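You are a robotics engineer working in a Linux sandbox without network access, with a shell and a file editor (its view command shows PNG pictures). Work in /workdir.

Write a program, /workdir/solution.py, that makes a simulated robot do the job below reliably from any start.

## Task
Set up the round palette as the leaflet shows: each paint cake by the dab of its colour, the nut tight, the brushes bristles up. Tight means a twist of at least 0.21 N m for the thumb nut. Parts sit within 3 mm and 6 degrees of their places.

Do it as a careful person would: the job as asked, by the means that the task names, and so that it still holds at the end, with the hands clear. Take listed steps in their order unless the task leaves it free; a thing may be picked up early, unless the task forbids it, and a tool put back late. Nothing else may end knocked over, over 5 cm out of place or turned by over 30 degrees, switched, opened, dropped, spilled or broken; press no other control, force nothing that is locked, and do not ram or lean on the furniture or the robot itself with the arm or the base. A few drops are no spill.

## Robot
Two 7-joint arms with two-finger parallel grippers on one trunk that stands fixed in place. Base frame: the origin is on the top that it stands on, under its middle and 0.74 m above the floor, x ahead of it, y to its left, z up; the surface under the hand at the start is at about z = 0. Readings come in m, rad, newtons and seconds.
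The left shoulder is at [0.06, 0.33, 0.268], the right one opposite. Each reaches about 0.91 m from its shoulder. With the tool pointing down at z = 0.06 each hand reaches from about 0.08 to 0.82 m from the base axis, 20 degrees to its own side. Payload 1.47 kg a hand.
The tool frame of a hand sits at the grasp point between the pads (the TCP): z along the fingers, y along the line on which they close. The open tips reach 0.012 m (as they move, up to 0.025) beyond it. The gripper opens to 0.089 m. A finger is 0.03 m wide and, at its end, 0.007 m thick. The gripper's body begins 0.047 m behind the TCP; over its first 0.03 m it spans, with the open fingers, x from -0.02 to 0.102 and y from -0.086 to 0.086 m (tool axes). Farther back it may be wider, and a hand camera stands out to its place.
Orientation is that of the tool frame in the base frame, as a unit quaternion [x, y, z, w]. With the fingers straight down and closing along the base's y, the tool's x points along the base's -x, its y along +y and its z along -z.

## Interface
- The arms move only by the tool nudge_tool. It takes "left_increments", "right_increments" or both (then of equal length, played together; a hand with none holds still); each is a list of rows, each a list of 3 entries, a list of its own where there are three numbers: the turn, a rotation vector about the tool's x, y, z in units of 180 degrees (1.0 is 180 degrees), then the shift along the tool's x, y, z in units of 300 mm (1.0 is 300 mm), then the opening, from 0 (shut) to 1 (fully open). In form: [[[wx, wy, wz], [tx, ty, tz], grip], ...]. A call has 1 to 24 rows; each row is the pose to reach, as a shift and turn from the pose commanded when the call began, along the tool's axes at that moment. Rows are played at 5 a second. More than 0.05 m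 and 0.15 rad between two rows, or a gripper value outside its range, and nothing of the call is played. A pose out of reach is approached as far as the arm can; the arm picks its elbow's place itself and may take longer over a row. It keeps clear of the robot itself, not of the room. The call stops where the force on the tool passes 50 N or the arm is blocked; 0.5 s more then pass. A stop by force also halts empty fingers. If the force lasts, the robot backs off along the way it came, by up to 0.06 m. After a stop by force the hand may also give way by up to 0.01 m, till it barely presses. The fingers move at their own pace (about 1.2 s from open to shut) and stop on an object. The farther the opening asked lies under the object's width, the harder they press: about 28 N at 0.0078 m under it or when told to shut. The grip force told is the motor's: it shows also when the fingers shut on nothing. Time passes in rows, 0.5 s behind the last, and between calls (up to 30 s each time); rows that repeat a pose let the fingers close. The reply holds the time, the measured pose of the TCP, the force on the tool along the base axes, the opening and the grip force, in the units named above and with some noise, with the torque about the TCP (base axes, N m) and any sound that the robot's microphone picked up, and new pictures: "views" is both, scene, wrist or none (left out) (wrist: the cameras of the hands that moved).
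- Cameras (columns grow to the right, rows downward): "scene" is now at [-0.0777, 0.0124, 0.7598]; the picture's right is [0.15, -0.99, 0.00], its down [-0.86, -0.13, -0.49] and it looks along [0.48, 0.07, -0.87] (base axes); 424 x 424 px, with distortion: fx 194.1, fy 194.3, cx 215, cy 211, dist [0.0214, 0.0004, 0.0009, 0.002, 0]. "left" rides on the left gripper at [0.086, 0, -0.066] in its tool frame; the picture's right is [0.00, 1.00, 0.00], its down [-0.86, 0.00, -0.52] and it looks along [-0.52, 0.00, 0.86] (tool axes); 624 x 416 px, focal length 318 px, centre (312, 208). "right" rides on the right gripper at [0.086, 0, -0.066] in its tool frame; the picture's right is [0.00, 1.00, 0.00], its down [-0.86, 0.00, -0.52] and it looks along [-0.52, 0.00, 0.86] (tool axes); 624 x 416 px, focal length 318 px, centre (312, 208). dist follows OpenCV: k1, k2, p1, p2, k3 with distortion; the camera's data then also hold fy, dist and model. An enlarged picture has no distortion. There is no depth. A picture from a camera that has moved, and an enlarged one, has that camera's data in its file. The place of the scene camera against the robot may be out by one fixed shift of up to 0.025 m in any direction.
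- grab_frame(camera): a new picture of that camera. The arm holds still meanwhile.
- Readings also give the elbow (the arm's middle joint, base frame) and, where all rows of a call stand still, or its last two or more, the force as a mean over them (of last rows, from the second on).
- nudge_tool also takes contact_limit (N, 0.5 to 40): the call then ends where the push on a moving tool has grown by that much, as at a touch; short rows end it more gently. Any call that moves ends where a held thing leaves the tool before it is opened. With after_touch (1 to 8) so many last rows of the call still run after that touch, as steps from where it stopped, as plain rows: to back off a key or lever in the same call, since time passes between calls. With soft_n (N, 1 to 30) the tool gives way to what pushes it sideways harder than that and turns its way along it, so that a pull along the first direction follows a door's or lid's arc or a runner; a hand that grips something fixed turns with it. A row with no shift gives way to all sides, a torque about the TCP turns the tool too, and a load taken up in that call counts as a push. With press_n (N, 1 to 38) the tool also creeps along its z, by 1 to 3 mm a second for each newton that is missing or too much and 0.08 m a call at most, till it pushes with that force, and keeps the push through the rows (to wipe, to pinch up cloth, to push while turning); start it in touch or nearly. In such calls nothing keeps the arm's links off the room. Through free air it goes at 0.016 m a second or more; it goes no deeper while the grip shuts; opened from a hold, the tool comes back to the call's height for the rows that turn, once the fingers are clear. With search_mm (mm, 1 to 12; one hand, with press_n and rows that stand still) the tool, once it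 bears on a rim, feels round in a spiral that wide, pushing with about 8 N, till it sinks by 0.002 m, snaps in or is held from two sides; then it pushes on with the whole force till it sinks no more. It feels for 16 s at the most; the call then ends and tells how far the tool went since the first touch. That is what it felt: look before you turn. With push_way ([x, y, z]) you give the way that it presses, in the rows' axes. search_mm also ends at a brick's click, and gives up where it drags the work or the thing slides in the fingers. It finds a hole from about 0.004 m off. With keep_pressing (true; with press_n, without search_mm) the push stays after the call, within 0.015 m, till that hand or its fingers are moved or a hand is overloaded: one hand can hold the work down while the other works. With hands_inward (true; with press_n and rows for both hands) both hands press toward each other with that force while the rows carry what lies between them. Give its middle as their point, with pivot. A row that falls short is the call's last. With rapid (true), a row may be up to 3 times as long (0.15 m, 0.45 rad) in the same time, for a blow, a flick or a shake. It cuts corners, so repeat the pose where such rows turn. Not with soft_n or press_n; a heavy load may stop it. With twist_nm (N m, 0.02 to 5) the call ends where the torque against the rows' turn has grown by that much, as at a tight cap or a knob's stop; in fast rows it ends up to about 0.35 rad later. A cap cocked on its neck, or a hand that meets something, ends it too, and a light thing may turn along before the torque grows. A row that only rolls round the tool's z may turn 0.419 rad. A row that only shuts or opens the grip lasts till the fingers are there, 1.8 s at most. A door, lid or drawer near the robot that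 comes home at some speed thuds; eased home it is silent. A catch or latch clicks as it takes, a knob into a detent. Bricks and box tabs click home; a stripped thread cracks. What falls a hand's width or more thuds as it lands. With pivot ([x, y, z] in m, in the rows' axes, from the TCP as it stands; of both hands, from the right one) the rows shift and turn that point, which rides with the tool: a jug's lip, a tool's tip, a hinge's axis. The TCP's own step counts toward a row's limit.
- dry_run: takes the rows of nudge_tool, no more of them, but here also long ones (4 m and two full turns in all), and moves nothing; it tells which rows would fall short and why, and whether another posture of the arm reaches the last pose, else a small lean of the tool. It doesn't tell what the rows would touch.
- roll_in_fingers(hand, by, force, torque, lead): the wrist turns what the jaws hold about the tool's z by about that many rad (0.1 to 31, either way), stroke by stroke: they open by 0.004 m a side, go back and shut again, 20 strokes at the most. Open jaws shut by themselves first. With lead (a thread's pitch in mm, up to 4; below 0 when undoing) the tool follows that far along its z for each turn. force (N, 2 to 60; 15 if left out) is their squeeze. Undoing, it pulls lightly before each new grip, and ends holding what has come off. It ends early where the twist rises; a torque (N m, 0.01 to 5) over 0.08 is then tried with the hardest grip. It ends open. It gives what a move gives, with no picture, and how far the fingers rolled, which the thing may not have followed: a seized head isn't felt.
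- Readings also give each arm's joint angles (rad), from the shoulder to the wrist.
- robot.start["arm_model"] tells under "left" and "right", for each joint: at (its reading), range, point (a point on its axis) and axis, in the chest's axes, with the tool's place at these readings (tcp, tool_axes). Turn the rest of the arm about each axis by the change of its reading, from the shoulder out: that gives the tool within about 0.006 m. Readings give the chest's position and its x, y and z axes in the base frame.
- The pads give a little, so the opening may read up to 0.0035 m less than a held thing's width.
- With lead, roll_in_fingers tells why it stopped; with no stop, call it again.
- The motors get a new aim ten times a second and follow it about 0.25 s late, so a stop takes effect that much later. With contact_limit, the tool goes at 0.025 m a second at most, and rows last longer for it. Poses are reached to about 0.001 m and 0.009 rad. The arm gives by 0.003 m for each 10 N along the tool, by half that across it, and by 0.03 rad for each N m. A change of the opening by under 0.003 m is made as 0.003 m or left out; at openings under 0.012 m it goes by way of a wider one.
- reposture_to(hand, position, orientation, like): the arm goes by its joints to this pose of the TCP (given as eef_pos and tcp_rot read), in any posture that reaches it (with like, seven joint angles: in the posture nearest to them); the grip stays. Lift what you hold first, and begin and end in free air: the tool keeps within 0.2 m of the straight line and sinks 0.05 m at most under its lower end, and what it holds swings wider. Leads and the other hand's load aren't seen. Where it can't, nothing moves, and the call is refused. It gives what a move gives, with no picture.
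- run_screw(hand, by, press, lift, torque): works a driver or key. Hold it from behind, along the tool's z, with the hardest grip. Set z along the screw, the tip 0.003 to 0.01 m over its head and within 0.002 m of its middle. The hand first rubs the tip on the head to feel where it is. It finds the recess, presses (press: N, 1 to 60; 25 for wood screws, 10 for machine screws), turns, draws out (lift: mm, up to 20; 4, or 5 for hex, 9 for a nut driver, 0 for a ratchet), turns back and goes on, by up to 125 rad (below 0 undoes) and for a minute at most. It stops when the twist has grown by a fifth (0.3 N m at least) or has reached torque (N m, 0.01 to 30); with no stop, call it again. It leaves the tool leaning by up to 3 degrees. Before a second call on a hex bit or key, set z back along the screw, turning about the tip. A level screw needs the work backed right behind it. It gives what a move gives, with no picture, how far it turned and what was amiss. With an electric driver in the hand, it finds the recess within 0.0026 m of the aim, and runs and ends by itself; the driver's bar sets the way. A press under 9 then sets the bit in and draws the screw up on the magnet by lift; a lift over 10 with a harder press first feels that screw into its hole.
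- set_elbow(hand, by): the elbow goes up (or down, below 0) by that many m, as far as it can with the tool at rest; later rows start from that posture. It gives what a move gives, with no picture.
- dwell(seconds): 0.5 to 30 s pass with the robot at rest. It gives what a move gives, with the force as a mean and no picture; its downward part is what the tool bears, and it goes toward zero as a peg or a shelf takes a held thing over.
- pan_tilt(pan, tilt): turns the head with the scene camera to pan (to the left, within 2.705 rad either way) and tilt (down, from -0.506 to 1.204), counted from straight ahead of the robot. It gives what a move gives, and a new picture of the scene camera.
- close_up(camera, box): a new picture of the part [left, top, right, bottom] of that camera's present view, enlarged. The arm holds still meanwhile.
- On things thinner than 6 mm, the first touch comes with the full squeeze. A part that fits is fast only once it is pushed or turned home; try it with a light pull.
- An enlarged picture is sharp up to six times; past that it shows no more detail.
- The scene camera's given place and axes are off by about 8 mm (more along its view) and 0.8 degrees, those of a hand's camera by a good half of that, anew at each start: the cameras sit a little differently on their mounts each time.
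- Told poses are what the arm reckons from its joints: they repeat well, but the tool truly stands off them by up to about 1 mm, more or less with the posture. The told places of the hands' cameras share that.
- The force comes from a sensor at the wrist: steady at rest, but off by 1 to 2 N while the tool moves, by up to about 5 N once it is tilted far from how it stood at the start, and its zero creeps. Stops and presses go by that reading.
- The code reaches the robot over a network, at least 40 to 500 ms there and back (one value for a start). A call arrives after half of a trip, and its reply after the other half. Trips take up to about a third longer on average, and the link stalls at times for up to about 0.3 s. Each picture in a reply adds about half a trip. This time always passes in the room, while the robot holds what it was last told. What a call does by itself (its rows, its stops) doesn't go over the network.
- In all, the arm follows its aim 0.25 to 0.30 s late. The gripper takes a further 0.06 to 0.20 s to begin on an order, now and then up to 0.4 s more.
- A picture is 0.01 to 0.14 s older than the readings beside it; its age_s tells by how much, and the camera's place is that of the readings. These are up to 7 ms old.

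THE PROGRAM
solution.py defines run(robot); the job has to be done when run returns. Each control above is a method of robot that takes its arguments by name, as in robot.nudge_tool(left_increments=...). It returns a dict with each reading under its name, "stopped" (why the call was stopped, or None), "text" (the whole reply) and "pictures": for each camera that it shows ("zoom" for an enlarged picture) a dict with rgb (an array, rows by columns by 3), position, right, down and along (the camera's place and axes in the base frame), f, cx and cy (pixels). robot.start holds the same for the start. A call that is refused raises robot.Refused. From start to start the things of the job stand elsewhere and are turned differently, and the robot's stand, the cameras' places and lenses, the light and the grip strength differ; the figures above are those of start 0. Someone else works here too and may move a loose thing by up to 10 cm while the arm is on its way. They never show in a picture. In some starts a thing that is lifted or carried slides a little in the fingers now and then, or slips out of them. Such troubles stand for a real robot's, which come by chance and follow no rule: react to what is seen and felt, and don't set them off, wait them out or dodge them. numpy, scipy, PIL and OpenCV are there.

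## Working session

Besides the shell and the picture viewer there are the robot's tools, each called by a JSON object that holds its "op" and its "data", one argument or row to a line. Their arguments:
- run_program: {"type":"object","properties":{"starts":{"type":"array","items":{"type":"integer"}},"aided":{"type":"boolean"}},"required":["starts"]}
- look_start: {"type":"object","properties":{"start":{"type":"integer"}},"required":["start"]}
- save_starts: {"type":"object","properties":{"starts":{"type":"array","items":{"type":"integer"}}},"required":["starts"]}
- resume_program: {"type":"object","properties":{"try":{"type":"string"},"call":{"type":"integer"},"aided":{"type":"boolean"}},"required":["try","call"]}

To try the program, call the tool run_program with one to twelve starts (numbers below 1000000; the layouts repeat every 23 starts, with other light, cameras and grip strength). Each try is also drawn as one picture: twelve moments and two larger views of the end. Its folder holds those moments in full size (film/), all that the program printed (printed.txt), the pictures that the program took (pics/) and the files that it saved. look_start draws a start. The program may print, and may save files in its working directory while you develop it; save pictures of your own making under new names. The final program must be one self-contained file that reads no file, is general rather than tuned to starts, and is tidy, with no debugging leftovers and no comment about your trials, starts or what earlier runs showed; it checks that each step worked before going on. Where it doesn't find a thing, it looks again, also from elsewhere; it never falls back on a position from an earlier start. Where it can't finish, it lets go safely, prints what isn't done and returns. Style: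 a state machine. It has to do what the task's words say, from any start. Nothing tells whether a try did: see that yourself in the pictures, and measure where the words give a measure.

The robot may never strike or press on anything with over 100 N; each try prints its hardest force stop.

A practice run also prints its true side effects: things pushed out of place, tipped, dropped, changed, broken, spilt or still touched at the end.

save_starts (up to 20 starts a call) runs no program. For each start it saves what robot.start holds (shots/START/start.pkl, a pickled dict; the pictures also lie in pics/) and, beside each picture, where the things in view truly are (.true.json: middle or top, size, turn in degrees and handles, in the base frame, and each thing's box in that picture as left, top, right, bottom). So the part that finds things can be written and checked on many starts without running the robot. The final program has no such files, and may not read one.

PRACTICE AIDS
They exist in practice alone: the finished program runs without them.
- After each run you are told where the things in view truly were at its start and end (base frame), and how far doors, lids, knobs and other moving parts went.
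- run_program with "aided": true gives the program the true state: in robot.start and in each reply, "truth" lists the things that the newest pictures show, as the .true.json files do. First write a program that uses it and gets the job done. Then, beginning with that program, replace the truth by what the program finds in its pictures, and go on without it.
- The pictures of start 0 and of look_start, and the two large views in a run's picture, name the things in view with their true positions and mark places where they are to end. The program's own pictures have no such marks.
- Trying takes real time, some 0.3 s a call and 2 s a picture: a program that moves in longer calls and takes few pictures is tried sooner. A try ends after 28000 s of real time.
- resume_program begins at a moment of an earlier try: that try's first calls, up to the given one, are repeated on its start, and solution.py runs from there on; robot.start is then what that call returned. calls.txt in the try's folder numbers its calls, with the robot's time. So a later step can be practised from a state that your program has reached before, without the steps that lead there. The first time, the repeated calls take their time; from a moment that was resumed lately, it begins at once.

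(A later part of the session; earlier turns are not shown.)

```bash
cd /workdir && ls && wc -l src/* && cat src/p1_base.py src/p2_arm.py
```

```text
dev
pics
runs
shots
solution.py
src
start0
  314 src/p1_base.py
  246 src/p2_arm.py
  227 src/p3_room.py
  137 src/p4_view.py
  200 src/p5_fit.py
  179 src/p6_find.py
  151 src/p7_eyes.py
   62 src/p8_grip.py
  296 src/p9_job.py
 1812 total
"""Sets up the round palette as its leaflet shows.

The hand cameras survey the table and are calibrated on the dish. A state machine then takes
the parts in the leaflet's order: it locates a part, grips it, measures how it sits in the
fingers and where the dish stands, inserts it by feel and checks by eye that it is seated.
Lengths are in m, angles in rad; poses are 4 x 4 matrices in the base frame.
"""
from copy import copy
from dataclasses import dataclass
from enum import Enum, auto

import cv2
import numpy as np
from scipy import ndimage, stats
from scipy.optimize import least_squares, linear_sum_assignment
from scipy.sparse.csgraph import dijkstra
from scipy.spatial.transform import Rotation

# ---------------------------------------------------------------------------------------------
# The kit
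# ---------------------------------------------------------------------------------------------


@dataclass(frozen=True)
class Grip:
    """A way to hold an upright part: the fingers close along its y."""
    pitch: float        # of the fingers from straight down; above 0 the camera is on top
    depth: float        # how far the fingers' leading corner passes the part's axis
    level: float        # of the fingers' lowest corner, over the part's underside
    cost: float


@dataclass(frozen=True)
class Kind:
    """Shape of a part. Its frame sits at its middle, with z pointing up once it is in place."""
    name: str
    radius: float       # half the side, if it is square
    height: float
    drop: float         # from this far over its seat it slides home when it is let go
    grips: tuple
    rounding: float = 0.0       # radius of its rims
    square: bool = False
    reversible: bool = True


CAKE = Kind("paint cake", 0.0189, 0.019, 0.003, (
    Grip(0, 0.015, 0.008, 0), Grip(0.3, 0.021, 0.008, 0.6), Grip(-0.3, 0.021, 0.008, 1),
    Grip(0.6, 0.021, 0.008, 1.4), Grip(-0.6, 0.018, 0.008, 2), Grip(0.9, 0.016, 0.008, 2.5)),
    rounding=0.002)
PLATE = Kind("brush plate", 0.028, 0.014, 0.006, (
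    Grip(0.54, 0.012, 0.002, 0), Grip(0.72, 0.014, 0.002, 0.5), Grip(0.3, 0.018, 0.002, 0.5),
    Grip(0, 0.015, 0.002, 0.8), Grip(-0.5, 0.010, 0.002, 2)), square=True)
SLEEVE = Kind("spacer sleeve", 0.0115, 0.050, 0.01, (
    Grip(0, 0.015, 0.026, 0), Grip(0.35, 0.019, 0.022, 0.6), Grip(-0.3, 0.019, 0.022, 1),
    Grip(0.8, 0.009, 0.012, 2), Grip(-0.8, 0.009, 0.012, 2.5), Grip(1.1, 0.009, 0.016, 2.5)))
NUT = Kind("thumb nut", 0.0137, 0.018, 0.0088, (
    Grip(0, 0.015, 0.004, 0), Grip(0.4, 0.021, 0.003, 3), Grip(-0.4, 0.018, 0.003, 3.5),
    Grip(0.8, 0.012, -0.001, 5), Grip(-0.8, 0.012, -0.001, 5)), reversible=False)
BRUSH = Kind("brush", 0.006, 0.162, 0.009, (
    Grip(-0.75, 0.007, 0.105, 0), Grip(-1.0, 0.007, 0.106, 0.7), Grip(-1.2, 0.006, 0.109, 2),
    Grip(-1.0, 0.0045, 0.094, 1.5), Grip(-1.2, 0.0045, 0.094, 2.5), Grip(1.35, 0.0045, 0.095, 4),
    Grip(1.4, 0.007, 0.117, 6)), reversible=False)
KINDS = (BRUSH, PLATE, SLEEVE, NUT, CAKE)

DISH_RADIUS, DISH_FLOOR = 0.136, 0.012
WELL_RING, WELL_RADIUS, WELL_RIM = 0.095, 0.023, 0.019
DAB_RING, DAB_LEVEL, DAB_HALF_AXES = 0.1255, 0.0127, (0.0073, 0.0116)
POST_HALF, POST_SHOULDER, POST_TOP = 0.005, 0.090, 0.100
CRUISE = POST_TOP + 0.015       # things are carried with their underside at this height
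THREAD_PITCH_MM = 1.25
TIGHT_NM, TIGHTENING_NM = 0.21, 0.30
PLATE_HOLES = 0.0187 * np.array([(1, 1, 0), (1, -1, 0), (-1, 1, 0), (-1, -1, 0)])
PLATE_HOLE_RADIUS, PLATE_SQUARE_HALF = 0.0066, 0.0055
SLEEVE_BORE = 0.0075
BRUSH_TAPER, BRUSH_HANDLE, BRUSH_FERRULE = 0.007, 0.107, 0.135    # from the handle's end
BRUSH_ON_REST, REST_SPAN, REST_HALF_WIDTH, REST_TOP = 0.018, (0.045, 0.113), 0.02, 0.02
LEAFLET_WIDTH, LEAFLET_HEIGHT, LEAFLET_LEAN, LEAFLET_DEPTH = 0.42, 0.27, np.radians(30), 0.2
CLUTTER_HEIGHT = 0.035

# The cakes in the order of the leaflet's steps 2 to 4.
CAKE_ORDER = ("pink", "red", "orange", "yellow", "green", "teal", "blue", "purple",
              "black", "grey", "brown", "beige")
# The dabs, anticlockwise from the dish's x axis, along which the post's sides run.
DAB_ORDER = ("yellow", "black", "grey", "brown", "beige", "green", "teal", "blue", "purple",
             "pink", "red", "orange")
COLOURS = {"pink": (222, 116, 164), "red": (186, 57, 55), "orange": (222, 115, 51),
           "yellow": (234, 205, 46), "green": (71, 151, 69), "teal": (51, 155, 164),
           "blue": (58, 84, 175), "purple": (108, 70, 161), "black": (60, 60, 61),
           "grey": (138, 144, 149), "brown": (108, 73, 56), "beige": (192, 162, 104),
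           "white": (230, 231, 224), "wood": (205, 140, 80), "brass": (180, 150, 70),
           "lacquer": (170, 55, 45), "bore": (40, 44, 52), "mat": (112, 130, 152)}

# ---------------------------------------------------------------------------------------------
# Geometry
# ---------------------------------------------------------------------------------------------

UP = np.array([0.0, 0.0, 1.0])


class Setback(Exception):
    """A step could not be carried out; the state machine tries it afresh."""


class NoWay(Setback):
    """A move could not be planned or was refused; nothing has moved."""


def frame(position=(0, 0, 0), turn=(0, 0, 0)):
    """Pose(s) from position(s) and rotation vector(s)."""
    position, turn = np.broadcast_arrays(np.asarray(position, float), np.asarray(turn, float))
    pose = np.tile(np.eye(4), position.shape[:-1] + (1, 1))
    matrices = Rotation.from_rotvec(turn.reshape(-1, 3).copy()).as_matrix()
    pose[..., :3, :3] = matrices.reshape(position.shape + (3,))
    pose[..., :3, 3] = position
    return pose


OVERTURNED = frame(turn=(np.pi, 0, 0))


def yawed(angles):
    return frame(turn=np.multiply.outer(angles, UP))


def moved(pose, shift):
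    """The pose(s) shifted along the base axes."""
    return frame(shift) @ pose


def inverse(pose):
    return np.linalg.inv(pose)


def apply(pose, points):
    """Points (n, 3) carried by pose(s) (..., 4, 4)."""
    return points @ np.swapaxes(pose[..., :3, :3], -1, -2) + pose[..., None, :3, 3]


def turn_of(pose):
    return Rotation.from_matrix(pose[..., :3, :3]).as_rotvec()


def norm(vectors):
    return np.sqrt(np.einsum("...i,...i", vectors, vectors))


def unit(vectors):
    return vectors / np.maximum(norm(vectors), 1e-12)[..., None]


def round_trip(count):
    return np.arange(count) * 2 * np.pi / count


def heading(angles):
    return np.stack([np.cos(angles), np.sin(angles), np.zeros_like(angles)], -1)


SPOKES = heading(round_trip(len(DAB_ORDER)))      # toward the wells and dabs, in the dish's frame


def bearing_of(pose):
    """The direction in which the pose's z points, seen from above."""
    return np.arctan2(pose[1, 2], pose[0, 2])


def between(start, end, shares):
    """Poses on the straight way from start to end."""
    shares = np.asarray(shares, float)[:, None]
    step = inverse(start) @ end
    return start @ frame(shares * step[:3, 3], shares * turn_of(step))


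def aligned(pose, axis):
    """The pose turned about its origin, the shortest way, until its z lies along axis."""
    cross = np.cross(pose[:3, 2], axis)
    angle = np.arctan2(norm(cross), pose[:3, 2] @ axis)
    about = unit(cross) if norm(cross) > 1e-9 else pose[:3, 0]
    result = frame(turn=about * angle) @ pose
    result[:3, 3] = pose[:3, 3]
    return result


def levelled(pose, level):
    """The pose set upright at that height."""
    return moved(aligned(pose, UP), (level - pose[2, 3]) * UP)


def lean(pose):
    """Angle between the pose's z and the vertical."""
    return np.arccos(np.clip(pose[..., 2, 2], -1, 1))


@dataclass(eq=False)
class Solid:
    """A cylinder about its pose's z, or a box where two half widths are given."""
    pose: np.ndarray
    half_width: object
    half_height: float

    def distance(self, points):
        local = np.abs((points - self.pose[:3, 3]) @ self.pose[:3, :3])
        if np.ndim(self.half_width):
            excess = local - [*self.half_width, self.half_height]
        else:
            excess = np.stack([norm(local[..., :2]) - self.half_width,
                               local[..., 2] - self.half_height], -1)
        return norm(np.maximum(excess, 0)) + np.minimum(excess.max(-1), 0)

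    @property
    def reach(self):
        return np.hypot(np.linalg.norm(self.half_width), self.half_height)


def solid_of(kind, pose):
    return Solid(pose, (kind.radius,) * 2 if kind.square else kind.radius, kind.height / 2)


def nearest(solids, points, within=0.15):
    """Distance from each point to the nearest solid; solids farther off are skipped."""
    flat = points.reshape(-1, 3)
    result = np.full(len(flat), within)
    for solid in solids:
        near = norm(flat - solid.pose[:3, 3]) < solid.reach + within
        if near.any():
            result[near] = np.minimum(result[near], solid.distance(flat[near]))
    return result.reshape(points.shape[:-1])


@dataclass(eq=False)
class Part:
    """One part of the kit, and what is known of it."""
    kind: Kind
    colour: str
    pose: np.ndarray = None     # where it was seen last
    merit: float = 0.0          # how sure that sighting was
    rest: Solid = None          # the rest that a brush lies on
    seat: np.ndarray = None     # its place in the dish's frame, once it is in
    attempts: int = 0

    def __str__(self):
        return f"{self.colour} {self.kind.name}" if self.kind is CAKE else self.kind.name


@dataclass(eq=False)
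class Slot:
    """Where a part belongs."""
    kind: Kind
    colour: str
    pose: np.ndarray            # in the dish's frame
    mouth: float                # how far over its seat the part first meets the well, post or hole
    part: Part = None           # what fills it

    def __str__(self):
        return str(Part(self.kind, self.colour))

    @property
    def rise(self):
        """How far over its seat the part arrives: clear of the post."""
        return max(self.mouth + 0.03, CRUISE - self.pose[2, 3] + self.kind.height / 2)


def leaflet_slots():
    """The places of all parts, in the order of the leaflet's steps."""
    def slot(kind, colour, foot, mouth, spot=(0, 0, 0)):
        return Slot(kind, colour, frame(spot + (foot + kind.height / 2) * UP), mouth - foot)

    wells = dict(zip(DAB_ORDER, SPOKES * WELL_RING))
    lower_plate = DISH_FLOOR + PLATE.height
    return [*[slot(CAKE, colour, DISH_FLOOR, WELL_RIM, wells[colour]) for colour in CAKE_ORDER],
            slot(PLATE, "wood", DISH_FLOOR, POST_TOP),
            slot(SLEEVE, "bore", lower_plate, POST_TOP),
            slot(PLATE, "wood", lower_plate + SLEEVE.height, POST_TOP),
            slot(NUT, "brass", POST_SHOULDER, POST_TOP),
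            *[slot(BRUSH, "lacquer", DISH_FLOOR, POST_SHOULDER, hole) for hole in PLATE_HOLES]]


def matched(kind, pose, like):
    """Of the poses in which a part looks as it does at pose, the one that is nearest to like."""
    if kind.reversible and pose[:3, 2] @ like[:3, 2] < 0:
        pose = pose @ OVERTURNED
    turn = inverse(pose) @ like
    spin = np.arctan2(turn[1, 0] - turn[0, 1], turn[0, 0] + turn[1, 1])
    return pose @ yawed(np.round(spin / (np.pi / 2)) * np.pi / 2 if kind.square else spin)


def balls_of(kind, pose):
    """Balls (x, y, z, radius) that fill a part."""
    size = min(kind.radius, kind.height / 2, 0.007)
    spread, top = kind.radius - size, kind.height / 2 - size
    ring = heading(round_trip(8)) * spread
    if kind.square:
        ring[1::2] *= np.sqrt(2)
    ring = np.vstack([ring, np.zeros(3)]) if spread > 0 else np.zeros((1, 3))
    levels = np.linspace(-top, top, int(np.ceil(top / size)) + 1)
    centres = apply(pose, np.concatenate([ring + level * UP for level in levels]))
    return np.c_[centres, np.full(len(centres), size)]


def ball_gap(first, second):
    """Least gap between two sets of balls (..., n, 4) and (..., m, 4)."""
    centres, others = first[..., :3], second[..., :3]
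    squares = (norm(centres)[..., :, None] ** 2 + norm(others)[..., None, :] ** 2
               - 2 * centres @ np.swapaxes(others, -1, -2))
    gaps = np.sqrt(np.maximum(squares, 0)) - first[..., :, None, 3] - second[..., None, :, 3]
    return gaps.min((-1, -2))


def carried(pose, balls):
    """Balls (n, 4) carried by pose(s)."""
    centres = apply(pose, balls[:, :3])
    return np.concatenate([centres, np.broadcast_to(balls[:, 3:], centres.shape[:-1] + (1,))], -1)


# ---------------------------------------------------------------------------------------------
# The robot
# ---------------------------------------------------------------------------------------------

FULL_OPENING = 0.0888
FINGER_HALF_WIDTH = 0.015
FINGERS_DOWN = OVERTURNED
CAMERA_MOUNT = frame((0.0863, 0, -0.0664), (0, -0.5435, 0)) @ yawed(np.pi / 2)
GRIPPER_BODY = np.array([(0, y, -0.068, 0.023) for y in (-0.03, -0.01, 0.01, 0.03)]
                        + [(0, y, -0.1, 0.032) for y in (-0.02, 0.02)]
                        + [(0, 0, -0.135, 0.046), (0, 0, -0.17, 0.048), (0, 0, -0.21, 0.042), (0, 0, -0.25, 0.042)]
                        + [(-0.046, 0, -0.092, 0.02), (-0.046, 0, -0.115, 0.02)]
                        + [(0.094, 0, -0.08, 0.021), (0.072, 0, -0.103, 0.009), (0.055, 0, -0.115, 0.009)])
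MAST = np.array([(0, 0, 0.02, 0.03), (0, 0, 0.06, 0.025), (0, 0, 0.1, 0.022), (-0.04, 0, 0.12, 0.025)]
                + [(-0.14 * (z - 0.12), 0, z, 0.022) for z in np.arange(0.14, 0.72, 0.03)]
                + [(-0.08, 0, 0.76, 0.08)])


def fingertip(opening):
    """How far the tips reach beyond the TCP; the fingers swing on parallel links."""
    return np.sqrt(0.055 ** 2 - (opening / 2 - 0.0089) ** 2) - 0.030


def finger_balls(opening):
    """The fingers and their links, as balls in the tool frame."""
    tip, half = fingertip(opening), opening / 2
    joint = np.array([0, half + 0.010, tip - 0.045, 0.013])
    knuckle = np.array([0, 0.045 + 0.355 * opening, -0.04 - 0.4 * opening, 0.012])
    one = np.array([(x, half + 0.0035, tip - z, 0.0035)
                    for x in np.linspace(-0.0125, 0.0125, 5) for z in (0.003, 0.011)]
                   + [(x, half + 0.007, tip - z, 0.0075) for x in (-0.008, 0.008) for z in (0.022, 0.034)]
                   + [joint, (joint + knuckle) / 2, knuckle])
    return np.vstack([one, one * [1, -1, 1, 1]])


def hand_balls(opening):
    return np.vstack([finger_balls(opening), GRIPPER_BODY])


class Link:
    """The line to the robot; it keeps the newest readings."""

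    def __init__(self, robot):
        self.robot = robot
        self.readings = dict(robot.start)

    def call(self, control, **arguments):
        try:
            reply = getattr(self.robot, control)(**arguments)
        except self.robot.Refused as refusal:
            raise NoWay(f"{control} was refused: {refusal}") from refusal
        self.readings.update(reply)
        return reply


class Arm:
    """Kinematics and moves of one arm, and what its hand holds."""

    def __init__(self, link, side):
        self.link, self.side = link, side
        model = link.readings["arm_model"][side]
        chest = np.array(link.readings["chest position"])
        self.zero = np.array(model["at"])
        self.low, self.high = np.array(model["range"]).T
        self.points = np.array(model["point"]) + chest
        self.axes = unit(np.array(model["axis"]))
        self.flange = frame(np.array(model["tcp"]) + chest,
                            Rotation.from_matrix(np.array(model["tool_axes"]).T).as_rotvec())
        self.shoulder = self.points[1]
        self.outward = np.sign(self.shoulder[1])
        self.column = np.array([(*self.shoulder[:2], z, radius) for z, radius in
                                ((-0.01, 0.066), (0.04, 0.052), (0.09, 0.05), (0.14, 0.05), (0.19, 0.055))])
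        self.aim = self.pose                # the pose last commanded
        self.grip = self.opening            # the opening last commanded
        self.camera_error = np.eye(4)       # shift and turn of the camera on its mount
        self.mat_tint = None                # the mat's tint as that camera sees it
        self.load = None                    # the part in the fingers
        self.hold = None                    # its pose in the tool frame
        self.at_rest = self.keep_out()      # where the arm stands while the other one works

    def reading(self, name):
        return self.link.readings[f"{self.side}_{name}"]

    @property
    def pose(self):
        return frame(self.reading("eef_pos"), Rotation.from_quat(self.reading("tcp_rot")).as_rotvec())

    @property
    def joints(self):
        return np.array(self.reading("joint angles"))

    @property
    def opening(self):
        return self.reading("width")

    def forward(self, postures):
        """Tool poses, and points on and directions of the joint axes, for postures (n, 7)."""
        turns = frame(turn=(postures - self.zero)[..., None] * self.axes)
        turns[..., :3, 3] = self.points - np.einsum("njab,jb->nja", turns[..., :3, :3], self.points)
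        chain = turns.copy()
        for joint in range(1, 7):
            chain[:, joint] = chain[:, joint - 1] @ turns[:, joint]
        axes = np.einsum("njab,jb->nja", chain[..., :3, :3], self.axes)
        points = np.einsum("njab,jb->nja", chain[..., :3, :3], self.points) + chain[..., :3, 3]
        return chain[:, -1] @ self.flange, points, axes

    def solve(self, poses, seeds, steps=12):
        """Postures near the seeds that reach the poses, and which of them do."""
        postures = np.array(seeds, float)
        for _ in range(steps):
            tools, points, axes = self.forward(postures)
            error = np.c_[poses[:, :3, 3] - tools[:, :3, 3],
                          0.3 * turn_of(poses[:, :3, :3] @ np.swapaxes(tools[:, :3, :3], 1, 2))]
            columns = np.concatenate([np.cross(axes, tools[:, None, :3, 3] - points), 0.3 * axes], -1)
            free = np.ones_like(postures)
            for _ in range(2):
                usable = columns * free[..., None]
                gram = np.swapaxes(usable, 1, 2) @ usable + 2e-4 * np.eye(6)
                change = (usable @ np.linalg.solve(gram, error[..., None]))[..., 0]
                free *= ~(((postures <= self.low + 0.06) & (change < 0))
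                          | ((postures >= self.high - 0.06) & (change > 0)))
            change /= np.maximum(np.abs(change).max(1, keepdims=True) / 0.5, 1)
            postures = np.clip(postures + change, self.low + 0.06, self.high - 0.06)
        return postures, norm(error) < 0.002

    def postures_for(self, poses):
        """Elbow-up postures for the poses: (indices of the poses, postures)."""
        swings = np.array([(0, 0), (0.9, 0), (-0.9, 0), (0, 1.6), (0, -1.6), (0, 2.8), (0, -2.8)])
        index = np.repeat(np.arange(len(poses)), len(swings))
        elbow, wrist = np.tile(swings, (len(poses), 1)).T
        toward = poses[index, :3, 3] - 0.2 * poses[index, :3, 2] - self.shoulder
        bearing = np.arctan2(toward[:, 1], toward[:, 0]) * self.axes[0, 2]
        seeds = np.tile([0, -0.1, 0, 2.1, 0, 1.0, 0], (len(index), 1))
        seeds[:, 0], seeds[:, 2], seeds[:, 4] = bearing - 0.8 * elbow, elbow, wrist
        tools, _, axes = self.forward(seeds)
        across, wanted = tools[:, :3, 0], poses[index, :3, 0]
        seeds[:, 6] = np.arctan2(np.sum(np.cross(across, wanted) * axes[:, 6], 1), np.sum(across * wanted, 1))
        postures, reached = self.solve(poses[index], np.clip(seeds, self.low + 0.1, self.high - 0.1), 25)
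        return index[reached], postures[reached]

    def strain(self, postures):
        """How awkward the postures are: twisted, stretched or near a joint's stop."""
        room = np.minimum(postures - self.low, self.high - postures)
        return (0.5 * postures[:, 2] ** 2 + 0.12 * postures[:, 4] ** 2
                + 6 * (np.maximum(0.35 - room, 0) ** 2).sum(1)
                + 3 * np.maximum(0.7 - postures[:, 3], 0))

    def shape(self, postures):
        """Tool poses, and the upper arm and the forearm as balls."""
        tools, points, axes = self.forward(postures)
        shoulder, bend, elbow, wrist = (points[:, joint] for joint in (1, 2, 3, 4))
        along = axes[:, 4] * np.sum((wrist - elbow) * axes[:, 4], 1, keepdims=True)

        def balls(*entries):
            return np.stack([np.c_[centre, np.full(len(centre), radius)] for centre, radius in entries], 1)

        upper = balls(*[(shoulder + share * (bend - shoulder) + side * axes[:, 1], 0.05)
                        for share in (0, 0.25) for side in (-0.045, 0.045)],
                      *[(shoulder + share * (bend - shoulder), 0.055) for share in (0.5, 0.75)],
                      *[(elbow + side * axes[:, 3], 0.05) for side in (-0.045, 0.045)])
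        lower = balls(*[(wrist - share * along, 0.05) for share in (0.8, 0.6, 0.4, 0.2)],
                      *[(wrist + side * axes[:, 5], 0.042) for side in (-0.025, 0.025)])
        return tools, upper, lower

    def balls(self):
        """The whole arm as it stands."""
        _, upper, lower = self.shape(self.joints[None])
        return np.vstack([self.column, upper[0], lower[0], carried(self.pose, hand_balls(self.opening))])

    def keep_out(self):
        """The room that the robot keeps free round this arm; more round the links that move."""
        balls = self.balls()
        balls[len(self.column):, 3] += 0.015
        return balls

    def burden(self):
        """The hand and what it holds, as balls in the tool frame."""
        balls = hand_balls(self.opening)
        return np.vstack([balls, balls_of(self.load.kind, self.hold)]) if self.load else balls

    def lowest(self):
        """Height of the lowest point of the hand and of what it holds."""
        balls = carried(self.pose, self.burden())
        return (balls[:, 2] - balls[:, 3]).min()

    def is_gripping(self):
        """Whether something keeps the fingers from the opening that they were told."""
        return self.opening > self.grip + 0.0025

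    def _play(self, poses, **options):
        steps = inverse(self.aim) @ poses
        grip = float(np.clip(self.grip / FULL_OPENING, 0, 1))
        rows = [[(turn_of(step) / np.pi).tolist(), (step[:3, 3] / 0.3).tolist(), grip] for step in steps]
        reply = self.link.call("nudge_tool", **{f"{self.side}_increments": rows}, **options)
        return reply["stopped"] or next((f"{key}: {reply[key]}" for key in reply if "out of reach" in key), None)

    def _resync(self):
        if norm(self.pose[:3, 3] - self.aim[:3, 3]) > 0.003 or norm(turn_of(inverse(self.aim) @ self.pose)) > 0.03:
            self.aim = self.pose

    def glide(self, goal, stride=0.035, **options):
        """Moves the tool straight to goal. Returns why it was stopped, if it was."""
        start = self.aim
        way = goal[:3, 3] - start[:3, 3]
        count = int(np.ceil(max(norm(way) / stride, norm(turn_of(inverse(start) @ goal)) / 0.12, 1)))
        poses = between(start, goal, np.arange(1, count + 1) / count)
        stopped = None
        for first in range(0, count, 24):
            stopped = self._play(poses[first:first + 24], **options)
            self.aim = poses[first:first + 24][-1]
            if stopped:
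                share = (self.pose[:3, 3] - start[:3, 3]) @ way / max(way @ way, 1e-9)
                self.aim = between(start, goal, [share])[0]
                break
        self._resync()
        return stopped

    def rise(self, height, **options):
        return self.glide(moved(self.aim, height * UP), **options)

    def set_opening(self, opening):
        self.grip = opening
        self._play(self.aim[None])

    def feel_down(self, force, search_mm):
        """Presses straight down and feels round for the hole."""
        self._play(np.stack([self.aim] * 2), press_n=force, search_mm=search_mm,
                   push_way=(-self.aim[2, :3]).tolist())
        self.aim = self.pose

    def swing(self, goal, posture):
        """Goes by the joints to goal, in that posture. Returns why it was stopped, if it was."""
        reply = self.link.call("reposture_to", hand=self.side, position=goal[:3, 3].tolist(),
                               orientation=Rotation.from_matrix(goal[:3, :3]).as_quat().tolist(),
                               like=posture.tolist())
        self.aim = goal
        self._resync()
        return reply["stopped"]

    def roll(self, angle, **options):
        """Screws on what is between the jaws. Returns the reply."""
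        reply = self.link.call("roll_in_fingers", hand=self.side, by=angle, **options)
        self.aim, self.grip = self.pose, self.opening
        return reply
```

```bash
cd /workdir && cat src/p3_room.py src/p4_view.py
```

```text
# ---------------------------------------------------------------------------------------------
# The room and the ways through it
# ---------------------------------------------------------------------------------------------

TRAVEL_MARGIN, OWN_MARGIN, TRAVEL_FLOOR = 0.03, 0.028, POST_TOP + 0.003
UNSURVEYED = (Solid(frame((0.4, 0, 0)), (1.2, 1.5), LEAFLET_HEIGHT - 0.01),
              Solid(frame((1.14, 0, 0)), (0.5, 1.5), 1.5))


@dataclass
class Descent:
    """A way down to one of several poses."""
    cost: float
    index: int
    top: np.ndarray         # the pose that it starts from
    posture: np.ndarray


class Room:
    """What the arms have to keep clear of, and how they get about."""

    def __init__(self, arms):
        self.arms = arms
        self.fixtures = list(UNSURVEYED)
        self.clutter = []
        self.mat = None         # the mat's outline
        self.dish = None
        self.parts = []
        self.shunned = []

    def other(self, arm):
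        return next(other for other in self.arms if other is not arm)

    def place_dish(self, pose):
        self.dish = pose
        for part in self.parts:
            if part.seat is not None:
                part.pose = pose @ part.seat

    def loose(self):
        """The parts that are neither in place nor in a hand."""
        return [part for part in self.parts
                if part.seat is None and all(part is not arm.load for arm in self.arms)]

    def is_on_mat(self, point, margin=0.0):
        """Whether the point lies over the mat, and beside the dish and the fixtures."""
        return (cv2.pointPolygonTest(self.mat, point[:2].tolist(), True) > margin
                and norm(point[:2] - self.dish[:2, 3]) > DISH_RADIUS + margin
                and nearest(self.fixtures, point) > margin)

    def uprights(self, without=None):
        """Everything that stands out from the table and from the dish's floor."""
        held = [arm.load for arm in self.arms]
        solids = [solid_of(part.kind, part.pose) for part in self.parts
                  if part.merit and part is not without and part not in held]
        if self.dish is not None:
            solids += [Solid(self.dish, POST_HALF * 1.3, POST_TOP)]
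        return solids + self.clutter + self.fixtures

    def solids(self, without=None):
        solids = self.uprights(without) + [part.rest for part in self.parts if part.rest]
        if self.dish is not None:
            solids += [Solid(self.dish, DISH_RADIUS, DISH_FLOOR),
                       *[Solid(well, WELL_RADIUS, WELL_RIM) for well in self.dish @ frame(SPOKES * WELL_RING)]]
        return solids

    def clearance(self, balls, without=None):
        """Least gap between each set of balls (..., n, 4) and the table with all on it."""
        gaps = np.minimum(nearest(self.solids(without), balls[..., :3], 0.1), balls[..., 2])
        return (gaps - balls[..., 3]).min(-1)

    def freedom(self, arm, postures, burden, without=None):
        """For each posture: the least gap to the room, and that to the robot itself.

        The robot guards itself as though its fingers were wide open.
        """
        tools, upper, lower = arm.shape(postures)
        hand = carried(tools, np.vstack([burden, finger_balls(FULL_OPENING)]))
        outer = np.concatenate([hand, lower], 1)
        whole = np.concatenate([outer, upper], 1)
        return (self.clearance(np.concatenate([hand[:, :len(burden)], lower, upper[:, 4:]], 1), without),
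                np.minimum.reduce([ball_gap(whole, np.vstack([MAST, self.other(arm).at_rest])),
                                   ball_gap(outer, arm.column), ball_gap(outer, upper[:, :4]),
                                   ball_gap(hand, upper)]))

    def shun(self, arm, pose):
        """Notes a tool pose that has led to trouble; the like of it is chosen less readily."""
        self.shunned.append((arm, pose))

    def dislike(self, arm, poses, gap, own_gap):
        """The cost of tool poses: for tight quarters, for reaching across and for past trouble."""
        costs = 40 * np.maximum(0.02 - gap, 0) + 60 * np.maximum(0.055 - own_gap, 0)
        costs += 2 * np.maximum(-arm.outward * poses[:, 1, 3], 0)
        for pose in (pose for whose, pose in self.shunned if whose is arm):
            steps = inverse(pose) @ poses
            costs += 3 * np.exp(-(norm(steps[:, :3, 3]) / 0.04) ** 2 - (norm(turn_of(steps)) / 0.4) ** 2)
        return costs

    def stances(self, arm, poses, burden, margin, without=None):
        """The ways to put the tool at the poses: (indices of the poses, postures, costs)."""
        roomy = np.flatnonzero(self.clearance(carried(poses, burden), without) > margin)
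        if not len(roomy):
            return roomy, np.zeros((0, 7)), np.zeros(0)
        index, postures = arm.postures_for(poses[roomy])
        if not len(index):
            return index, postures, np.zeros(0)
        gap, own_gap = self.freedom(arm, postures, burden, without)
        costs = arm.strain(postures) + self.dislike(arm, poses[roomy[index]], gap, own_gap)
        good = (gap > margin) & (own_gap > OWN_MARGIN)
        return roomy[index[good]], postures[good], costs[good]

    def finger_room(self, poses, opening, part):
        """The gap beside the fingers as they come down to the poses; below 0 if they hit."""
        fingers = finger_balls(opening)
        lowest, *higher = (self.clearance(carried(moved(poses, rise * UP), fingers), part)
                           for rise in (0, 0.005, 0.02, 0.04))
        return np.where(lowest > -0.001, np.min(higher, 0), -1)

    def descents(self, arm, poses, rise, opening, part):
        """The ways to bring the hand down to the poses from rise above them, cheapest first."""
        gaps = self.finger_room(poses, opening, part) if len(poses) else np.zeros(0)
        roomy = np.flatnonzero(gaps > 0.002)
        if not len(roomy):
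            return []
        body = np.vstack([finger_balls(opening).reshape(2, -1, 4)[:, -3:].reshape(-1, 4), GRIPPER_BODY])
        index, postures, costs = self.stances(arm, poses[roomy], body, 0.003, part)
        if not len(index):
            return []
        index = roomy[index]
        tops = moved(poses[index], rise * UP)
        postures, reached = arm.solve(tops, postures)
        gap, own_gap = self.freedom(arm, postures, body)
        costs += 0.5 * arm.strain(postures) + self.dislike(arm, tops, gap, own_gap)
        costs += 500 * np.maximum(0.0055 - gaps[index], 0)
        return [Descent(costs[way], index[way], tops[way], postures[way]) for way in np.argsort(costs)
                if reached[way] and gap[way] > 0.003 and own_gap[way] > OWN_MARGIN]

    def route(self, arm, goal):
        """Postures that lead from where the arm stands to goal, clear of everything."""
        burden = arm.burden()

        def lowest(postures):
            return (apply(arm.forward(postures)[0], burden[:, :3])[..., 2] - burden[:, 3]).min(1)

        ends = np.stack([arm.joints, goal])
        gap, own_gap = self.freedom(arm, ends, burden)
        margin = min(TRAVEL_MARGIN, gap.min() - 0.003)
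        own_margin = min(0.045, own_gap.min() - 0.003)
        floor = min(TRAVEL_FLOOR, lowest(ends).min() - 0.003)

        def is_clear(postures):
            gaps, own_gaps = self.freedom(arm, postures, burden)
            return (gaps > margin) & (own_gaps > own_margin) & (lowest(postures) > floor)

        def is_open(start, end):
            way = np.linspace(start, end, 3 + int(np.abs(end - start)[:6].sum() / 0.06 + abs(end - start)[6] / 0.2))
            places = arm.forward(way)[0][:, :3, 3]
            stray = norm(places - np.linspace(places[0], places[-1], len(way))).max()
            sag = min(places[0, 2], places[-1, 2]) - places[:, 2].min()
            return stray < 0.15 and sag < 0.035 and is_clear(way).all()

        if is_open(*ends):
            return ends[1:]
        line = np.linspace(*ends, 5)
        tools = arm.forward(line)[0]
        outward = unit((tools[:, :3, 3] - arm.shoulder) * [1, 1, 0])
        detours = np.concatenate([moved(tools, rise * UP + push * outward)
                                  for rise in (0, 0.05, 0.11, 0.2, 0.3) for push in (0, 0.1, -0.1)])
        vias, reached = arm.solve(detours, np.tile(line, (len(detours) // len(line), 1)))
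        nodes = np.vstack([ends, vias[reached & is_clear(vias)]])
        steps = nodes[:, None] - nodes
        lengths = 0.8 + np.abs(steps).max(-1) + 0.5 * norm(steps)
        checked = set()
        for _ in range(150):
            distances, before = dijkstra(lengths, indices=0, return_predecessors=True)
            if np.isinf(distances[1]):
                break
            path = [1]
            while path[0] != 0:
                path.insert(0, before[path[0]])
            for leg in zip(path, path[1:]):
                if leg not in checked and not is_open(*nodes[list(leg)]):
                    lengths[leg] = np.inf
                    break
                checked.add(leg)
            else:
                return nodes[path[1:]]
        raise NoWay(f"the {arm.side} arm has no clear way")

    def travel(self, arm, pose, posture):
        """Takes the tool to pose, with the arm in that posture."""
        route = self.route(arm, posture)
        for goal, via in zip([*arm.forward(route)[0][:-1], pose], route):
            stopped = arm.swing(goal, via)
            if stopped:
                raise Setback(f"the {arm.side} arm was stopped on its way: {stopped}")

    def travel_by_any(self, arm, ways):
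        """Takes the arm to the top of the first of the descents that it can get to."""
        tried = []
        for way in ways:
            if way.index not in tried and len(tried) < 6:
                try:
                    self.travel(arm, way.top, way.posture)
                    return way
                except NoWay:
                    tried.append(way.index)
                    self.shun(arm, way.top)
        raise NoWay(f"the {arm.side} arm cannot get to where it is wanted")

    def travel_to_any(self, arm, poses, costs):
        """Takes the tool to the handiest of the poses."""
        index, postures, strains = self.stances(arm, poses, arm.burden(), TRAVEL_MARGIN)
        totals = costs[index] + strains + 0.4 * np.abs(postures - arm.joints).max(1, initial=0)
        self.travel_by_any(arm, [Descent(totals[way], index[way], poses[index[way]], postures[way])
                                 for way in np.argsort(totals)])

    def park(self, arm):
        """Takes the arm up and aside, out of the way of the other one."""
        spot = arm.shoulder * [1, 1, 0] + (0.17, 0.33 * arm.outward, 0.37)
        if norm(arm.pose[:3, 3] - spot) > 0.02:
            self.travel_to_any(arm, moved(yawed(round_trip(6)) @ FINGERS_DOWN, spot), np.zeros(6))
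        arm.at_rest = arm.keep_out()

    def make_way_for(self, arm):
        self.park(self.other(arm))

# ---------------------------------------------------------------------------------------------
# Pictures
# ---------------------------------------------------------------------------------------------

LOOKING_DOWN = 0.5435       # pitch of the tool at which its camera looks straight down
MAT_COLOUR = np.array([112.0, 130.0, 152.0])
PLAN_CELL = 0.0015


def shadowed(eye, points, balls):
    """Whether a ball lies between the eye and each of the points."""
    ways = points - eye
    lengths = norm(ways)[..., None]
    offsets = balls[:, :3] - eye
    along = ways @ offsets.T / lengths
    near = np.clip(along, 0, lengths)
    return (norm(offsets) ** 2 - near * (2 * along - near) < balls[:, 3] ** 2).any(-1)


def hidden_by(solids, eye, points):
    """Whether a solid lies between the eye and each of the points."""
    ways = unit(eye - points)
    reach = norm(eye - points)
    gone = np.full(len(points), 0.002)
    hidden = np.zeros(len(points), bool)
    solids = [solid for solid in solids
              if shadowed(eye, points, np.array([[*solid.pose[:3, 3], solid.reach]])).any()]
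    for _ in range(14):
        gap = nearest(solids, points + ways * gone[:, None], 0.1)
        hidden |= (gap < 0.0002) & (gone < reach)
        gone += np.maximum(gap, 0.002)
    return hidden


def tint_of(colours):
    """Log ratios of red and of blue to green; they do not depend on the brightness."""
    logs = np.log(np.maximum(colours, 8))
    return logs[..., ::2] - logs[..., 1:2]


def mat_tint(rgb):
    """The tint of the mat in a picture that shows much of it: the commonest bluish one."""
    colours = cv2.blur(rgb, (5, 5))[::4, ::4].reshape(-1, 3).astype(float)
    tints = tint_of(colours[colours[:, 1] > 80])
    blueness = tints[:, 1] - tints[:, 0]
    tint = np.median(tints[blueness >= np.median(blueness)], 0)
    for _ in range(3):
        gaps = norm(tints - tint)
        tint = np.median(tints[gaps <= max(0.08, gaps.min())], 0)
    return tint


class View:
    """A picture of a hand's camera, balanced so that the mat has its usual colour."""

    def __init__(self, arm, picture, body):
        axes = np.c_[picture["right"], picture["down"], picture["along"]]
        self.told = frame(picture["position"], Rotation.from_matrix(axes).as_rotvec())
        self.arm, self.tool = arm, self.told @ inverse(CAMERA_MOUNT)
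        fingers = carried(self.tool, finger_balls(arm.opening)) + [0, 0, 0, 0.0015]
        self.blockers = np.vstack([fingers, body])
        self.focal, self.centre = picture["f"], np.array([picture["cx"], picture["cy"]]) - 0.5
        rgb = np.ascontiguousarray(picture["rgb"])
        self.size = np.array(rgb.shape[1::-1])
        if arm.mat_tint is None:
            arm.mat_tint = mat_tint(rgb)
        smooth = cv2.blur(rgb.astype(np.float32), (3, 3))
        mat = (norm(tint_of(smooth) - arm.mat_tint) < 0.08) & (smooth[..., 1] > 60)
        green = np.median(smooth[mat, 1]) if mat.mean() > 0.03 else MAT_COLOUR[1]
        gain = MAT_COLOUR / (green * np.exp(np.insert(arm.mat_tint, 1, 0)))
        self.image = (rgb * gain).astype(np.float32)

    @property
    def pose(self):
        return self.told @ self.arm.camera_error

    @property
    def eye(self):
        return self.pose[:3, 3]

    @property
    def middle(self):
        """The point of the table in the picture's middle."""
        return self.on_level(self.centre, 0)

    def between_fingers(self):
        """The same view for what lies between the pads, which nothing hides."""
        view = copy(self)
        view.blockers = np.zeros((0, 4))
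        return view

    def pixels(self, points):
        pose = self.pose
        local = (points - pose[:3, 3]) @ pose[:3, :3]
        return local[..., :2] / np.maximum(local[..., 2:], 1e-3) * self.focal + self.centre

    def on_level(self, pixels, level):
        """The points at that height which the pixels show."""
        flat = (np.asarray(pixels, float) - self.centre) / self.focal
        rays = np.concatenate([flat, np.ones_like(flat[..., :1])], -1) @ self.pose[:3, :3].T
        return self.eye + rays * (level - self.eye[2]) / np.minimum(rays[..., 2:], -1e-3)

    def scale(self, points):
        """Pixels to the metre at the points."""
        return self.focal / norm(points - self.eye)

    def frames(self, pixels):
        return ((pixels > 3) & (pixels < self.size - 4)).all(-1)

    def shows(self, points, solids=()):
        """Whether the points lie in the picture, with no solid and none of the robot before them."""
        shown = self.frames(self.pixels(points))
        shown[shown] = ~shadowed(self.eye, points[shown], self.blockers)
        if len(solids) and shown.any():
            shown[shown] = ~hidden_by(solids, self.eye, points[shown])
        return shown

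    def sample(self, pixels):
        """The colours at pixels (..., 2)."""
        grid = pixels.reshape(-1, pixels.shape[-2], 2).astype(np.float32)
        colours = cv2.remap(self.image, grid, None, cv2.INTER_LINEAR, borderMode=cv2.BORDER_REPLICATE)
        return colours.reshape(pixels.shape[:-1] + (3,))

    def colours(self, points):
        return self.sample(self.pixels(points))

    def plan(self, centre, reach, level, cell=PLAN_CELL):
        """The picture as a map of the plane at that height: (its points, their colours)."""
        steps = np.arange(-reach, reach, cell)
        points = np.stack(np.meshgrid(centre[0] + steps, centre[1] + steps, [level]), -1)[:, :, 0]
        pose = self.pose
        lens = np.array([[self.focal, 0, self.centre[0]], [0, self.focal, self.centre[1]], [0, 0, 1]])
        warp = lens @ pose[:3, :3].T @ np.c_[[cell, 0, 0], [0, cell, 0], points[0, 0] - pose[:3, 3]]
        return points, cv2.warpPerspective(self.image, warp, points.shape[:2],
                                           flags=cv2.INTER_LINEAR | cv2.WARP_INVERSE_MAP)
```

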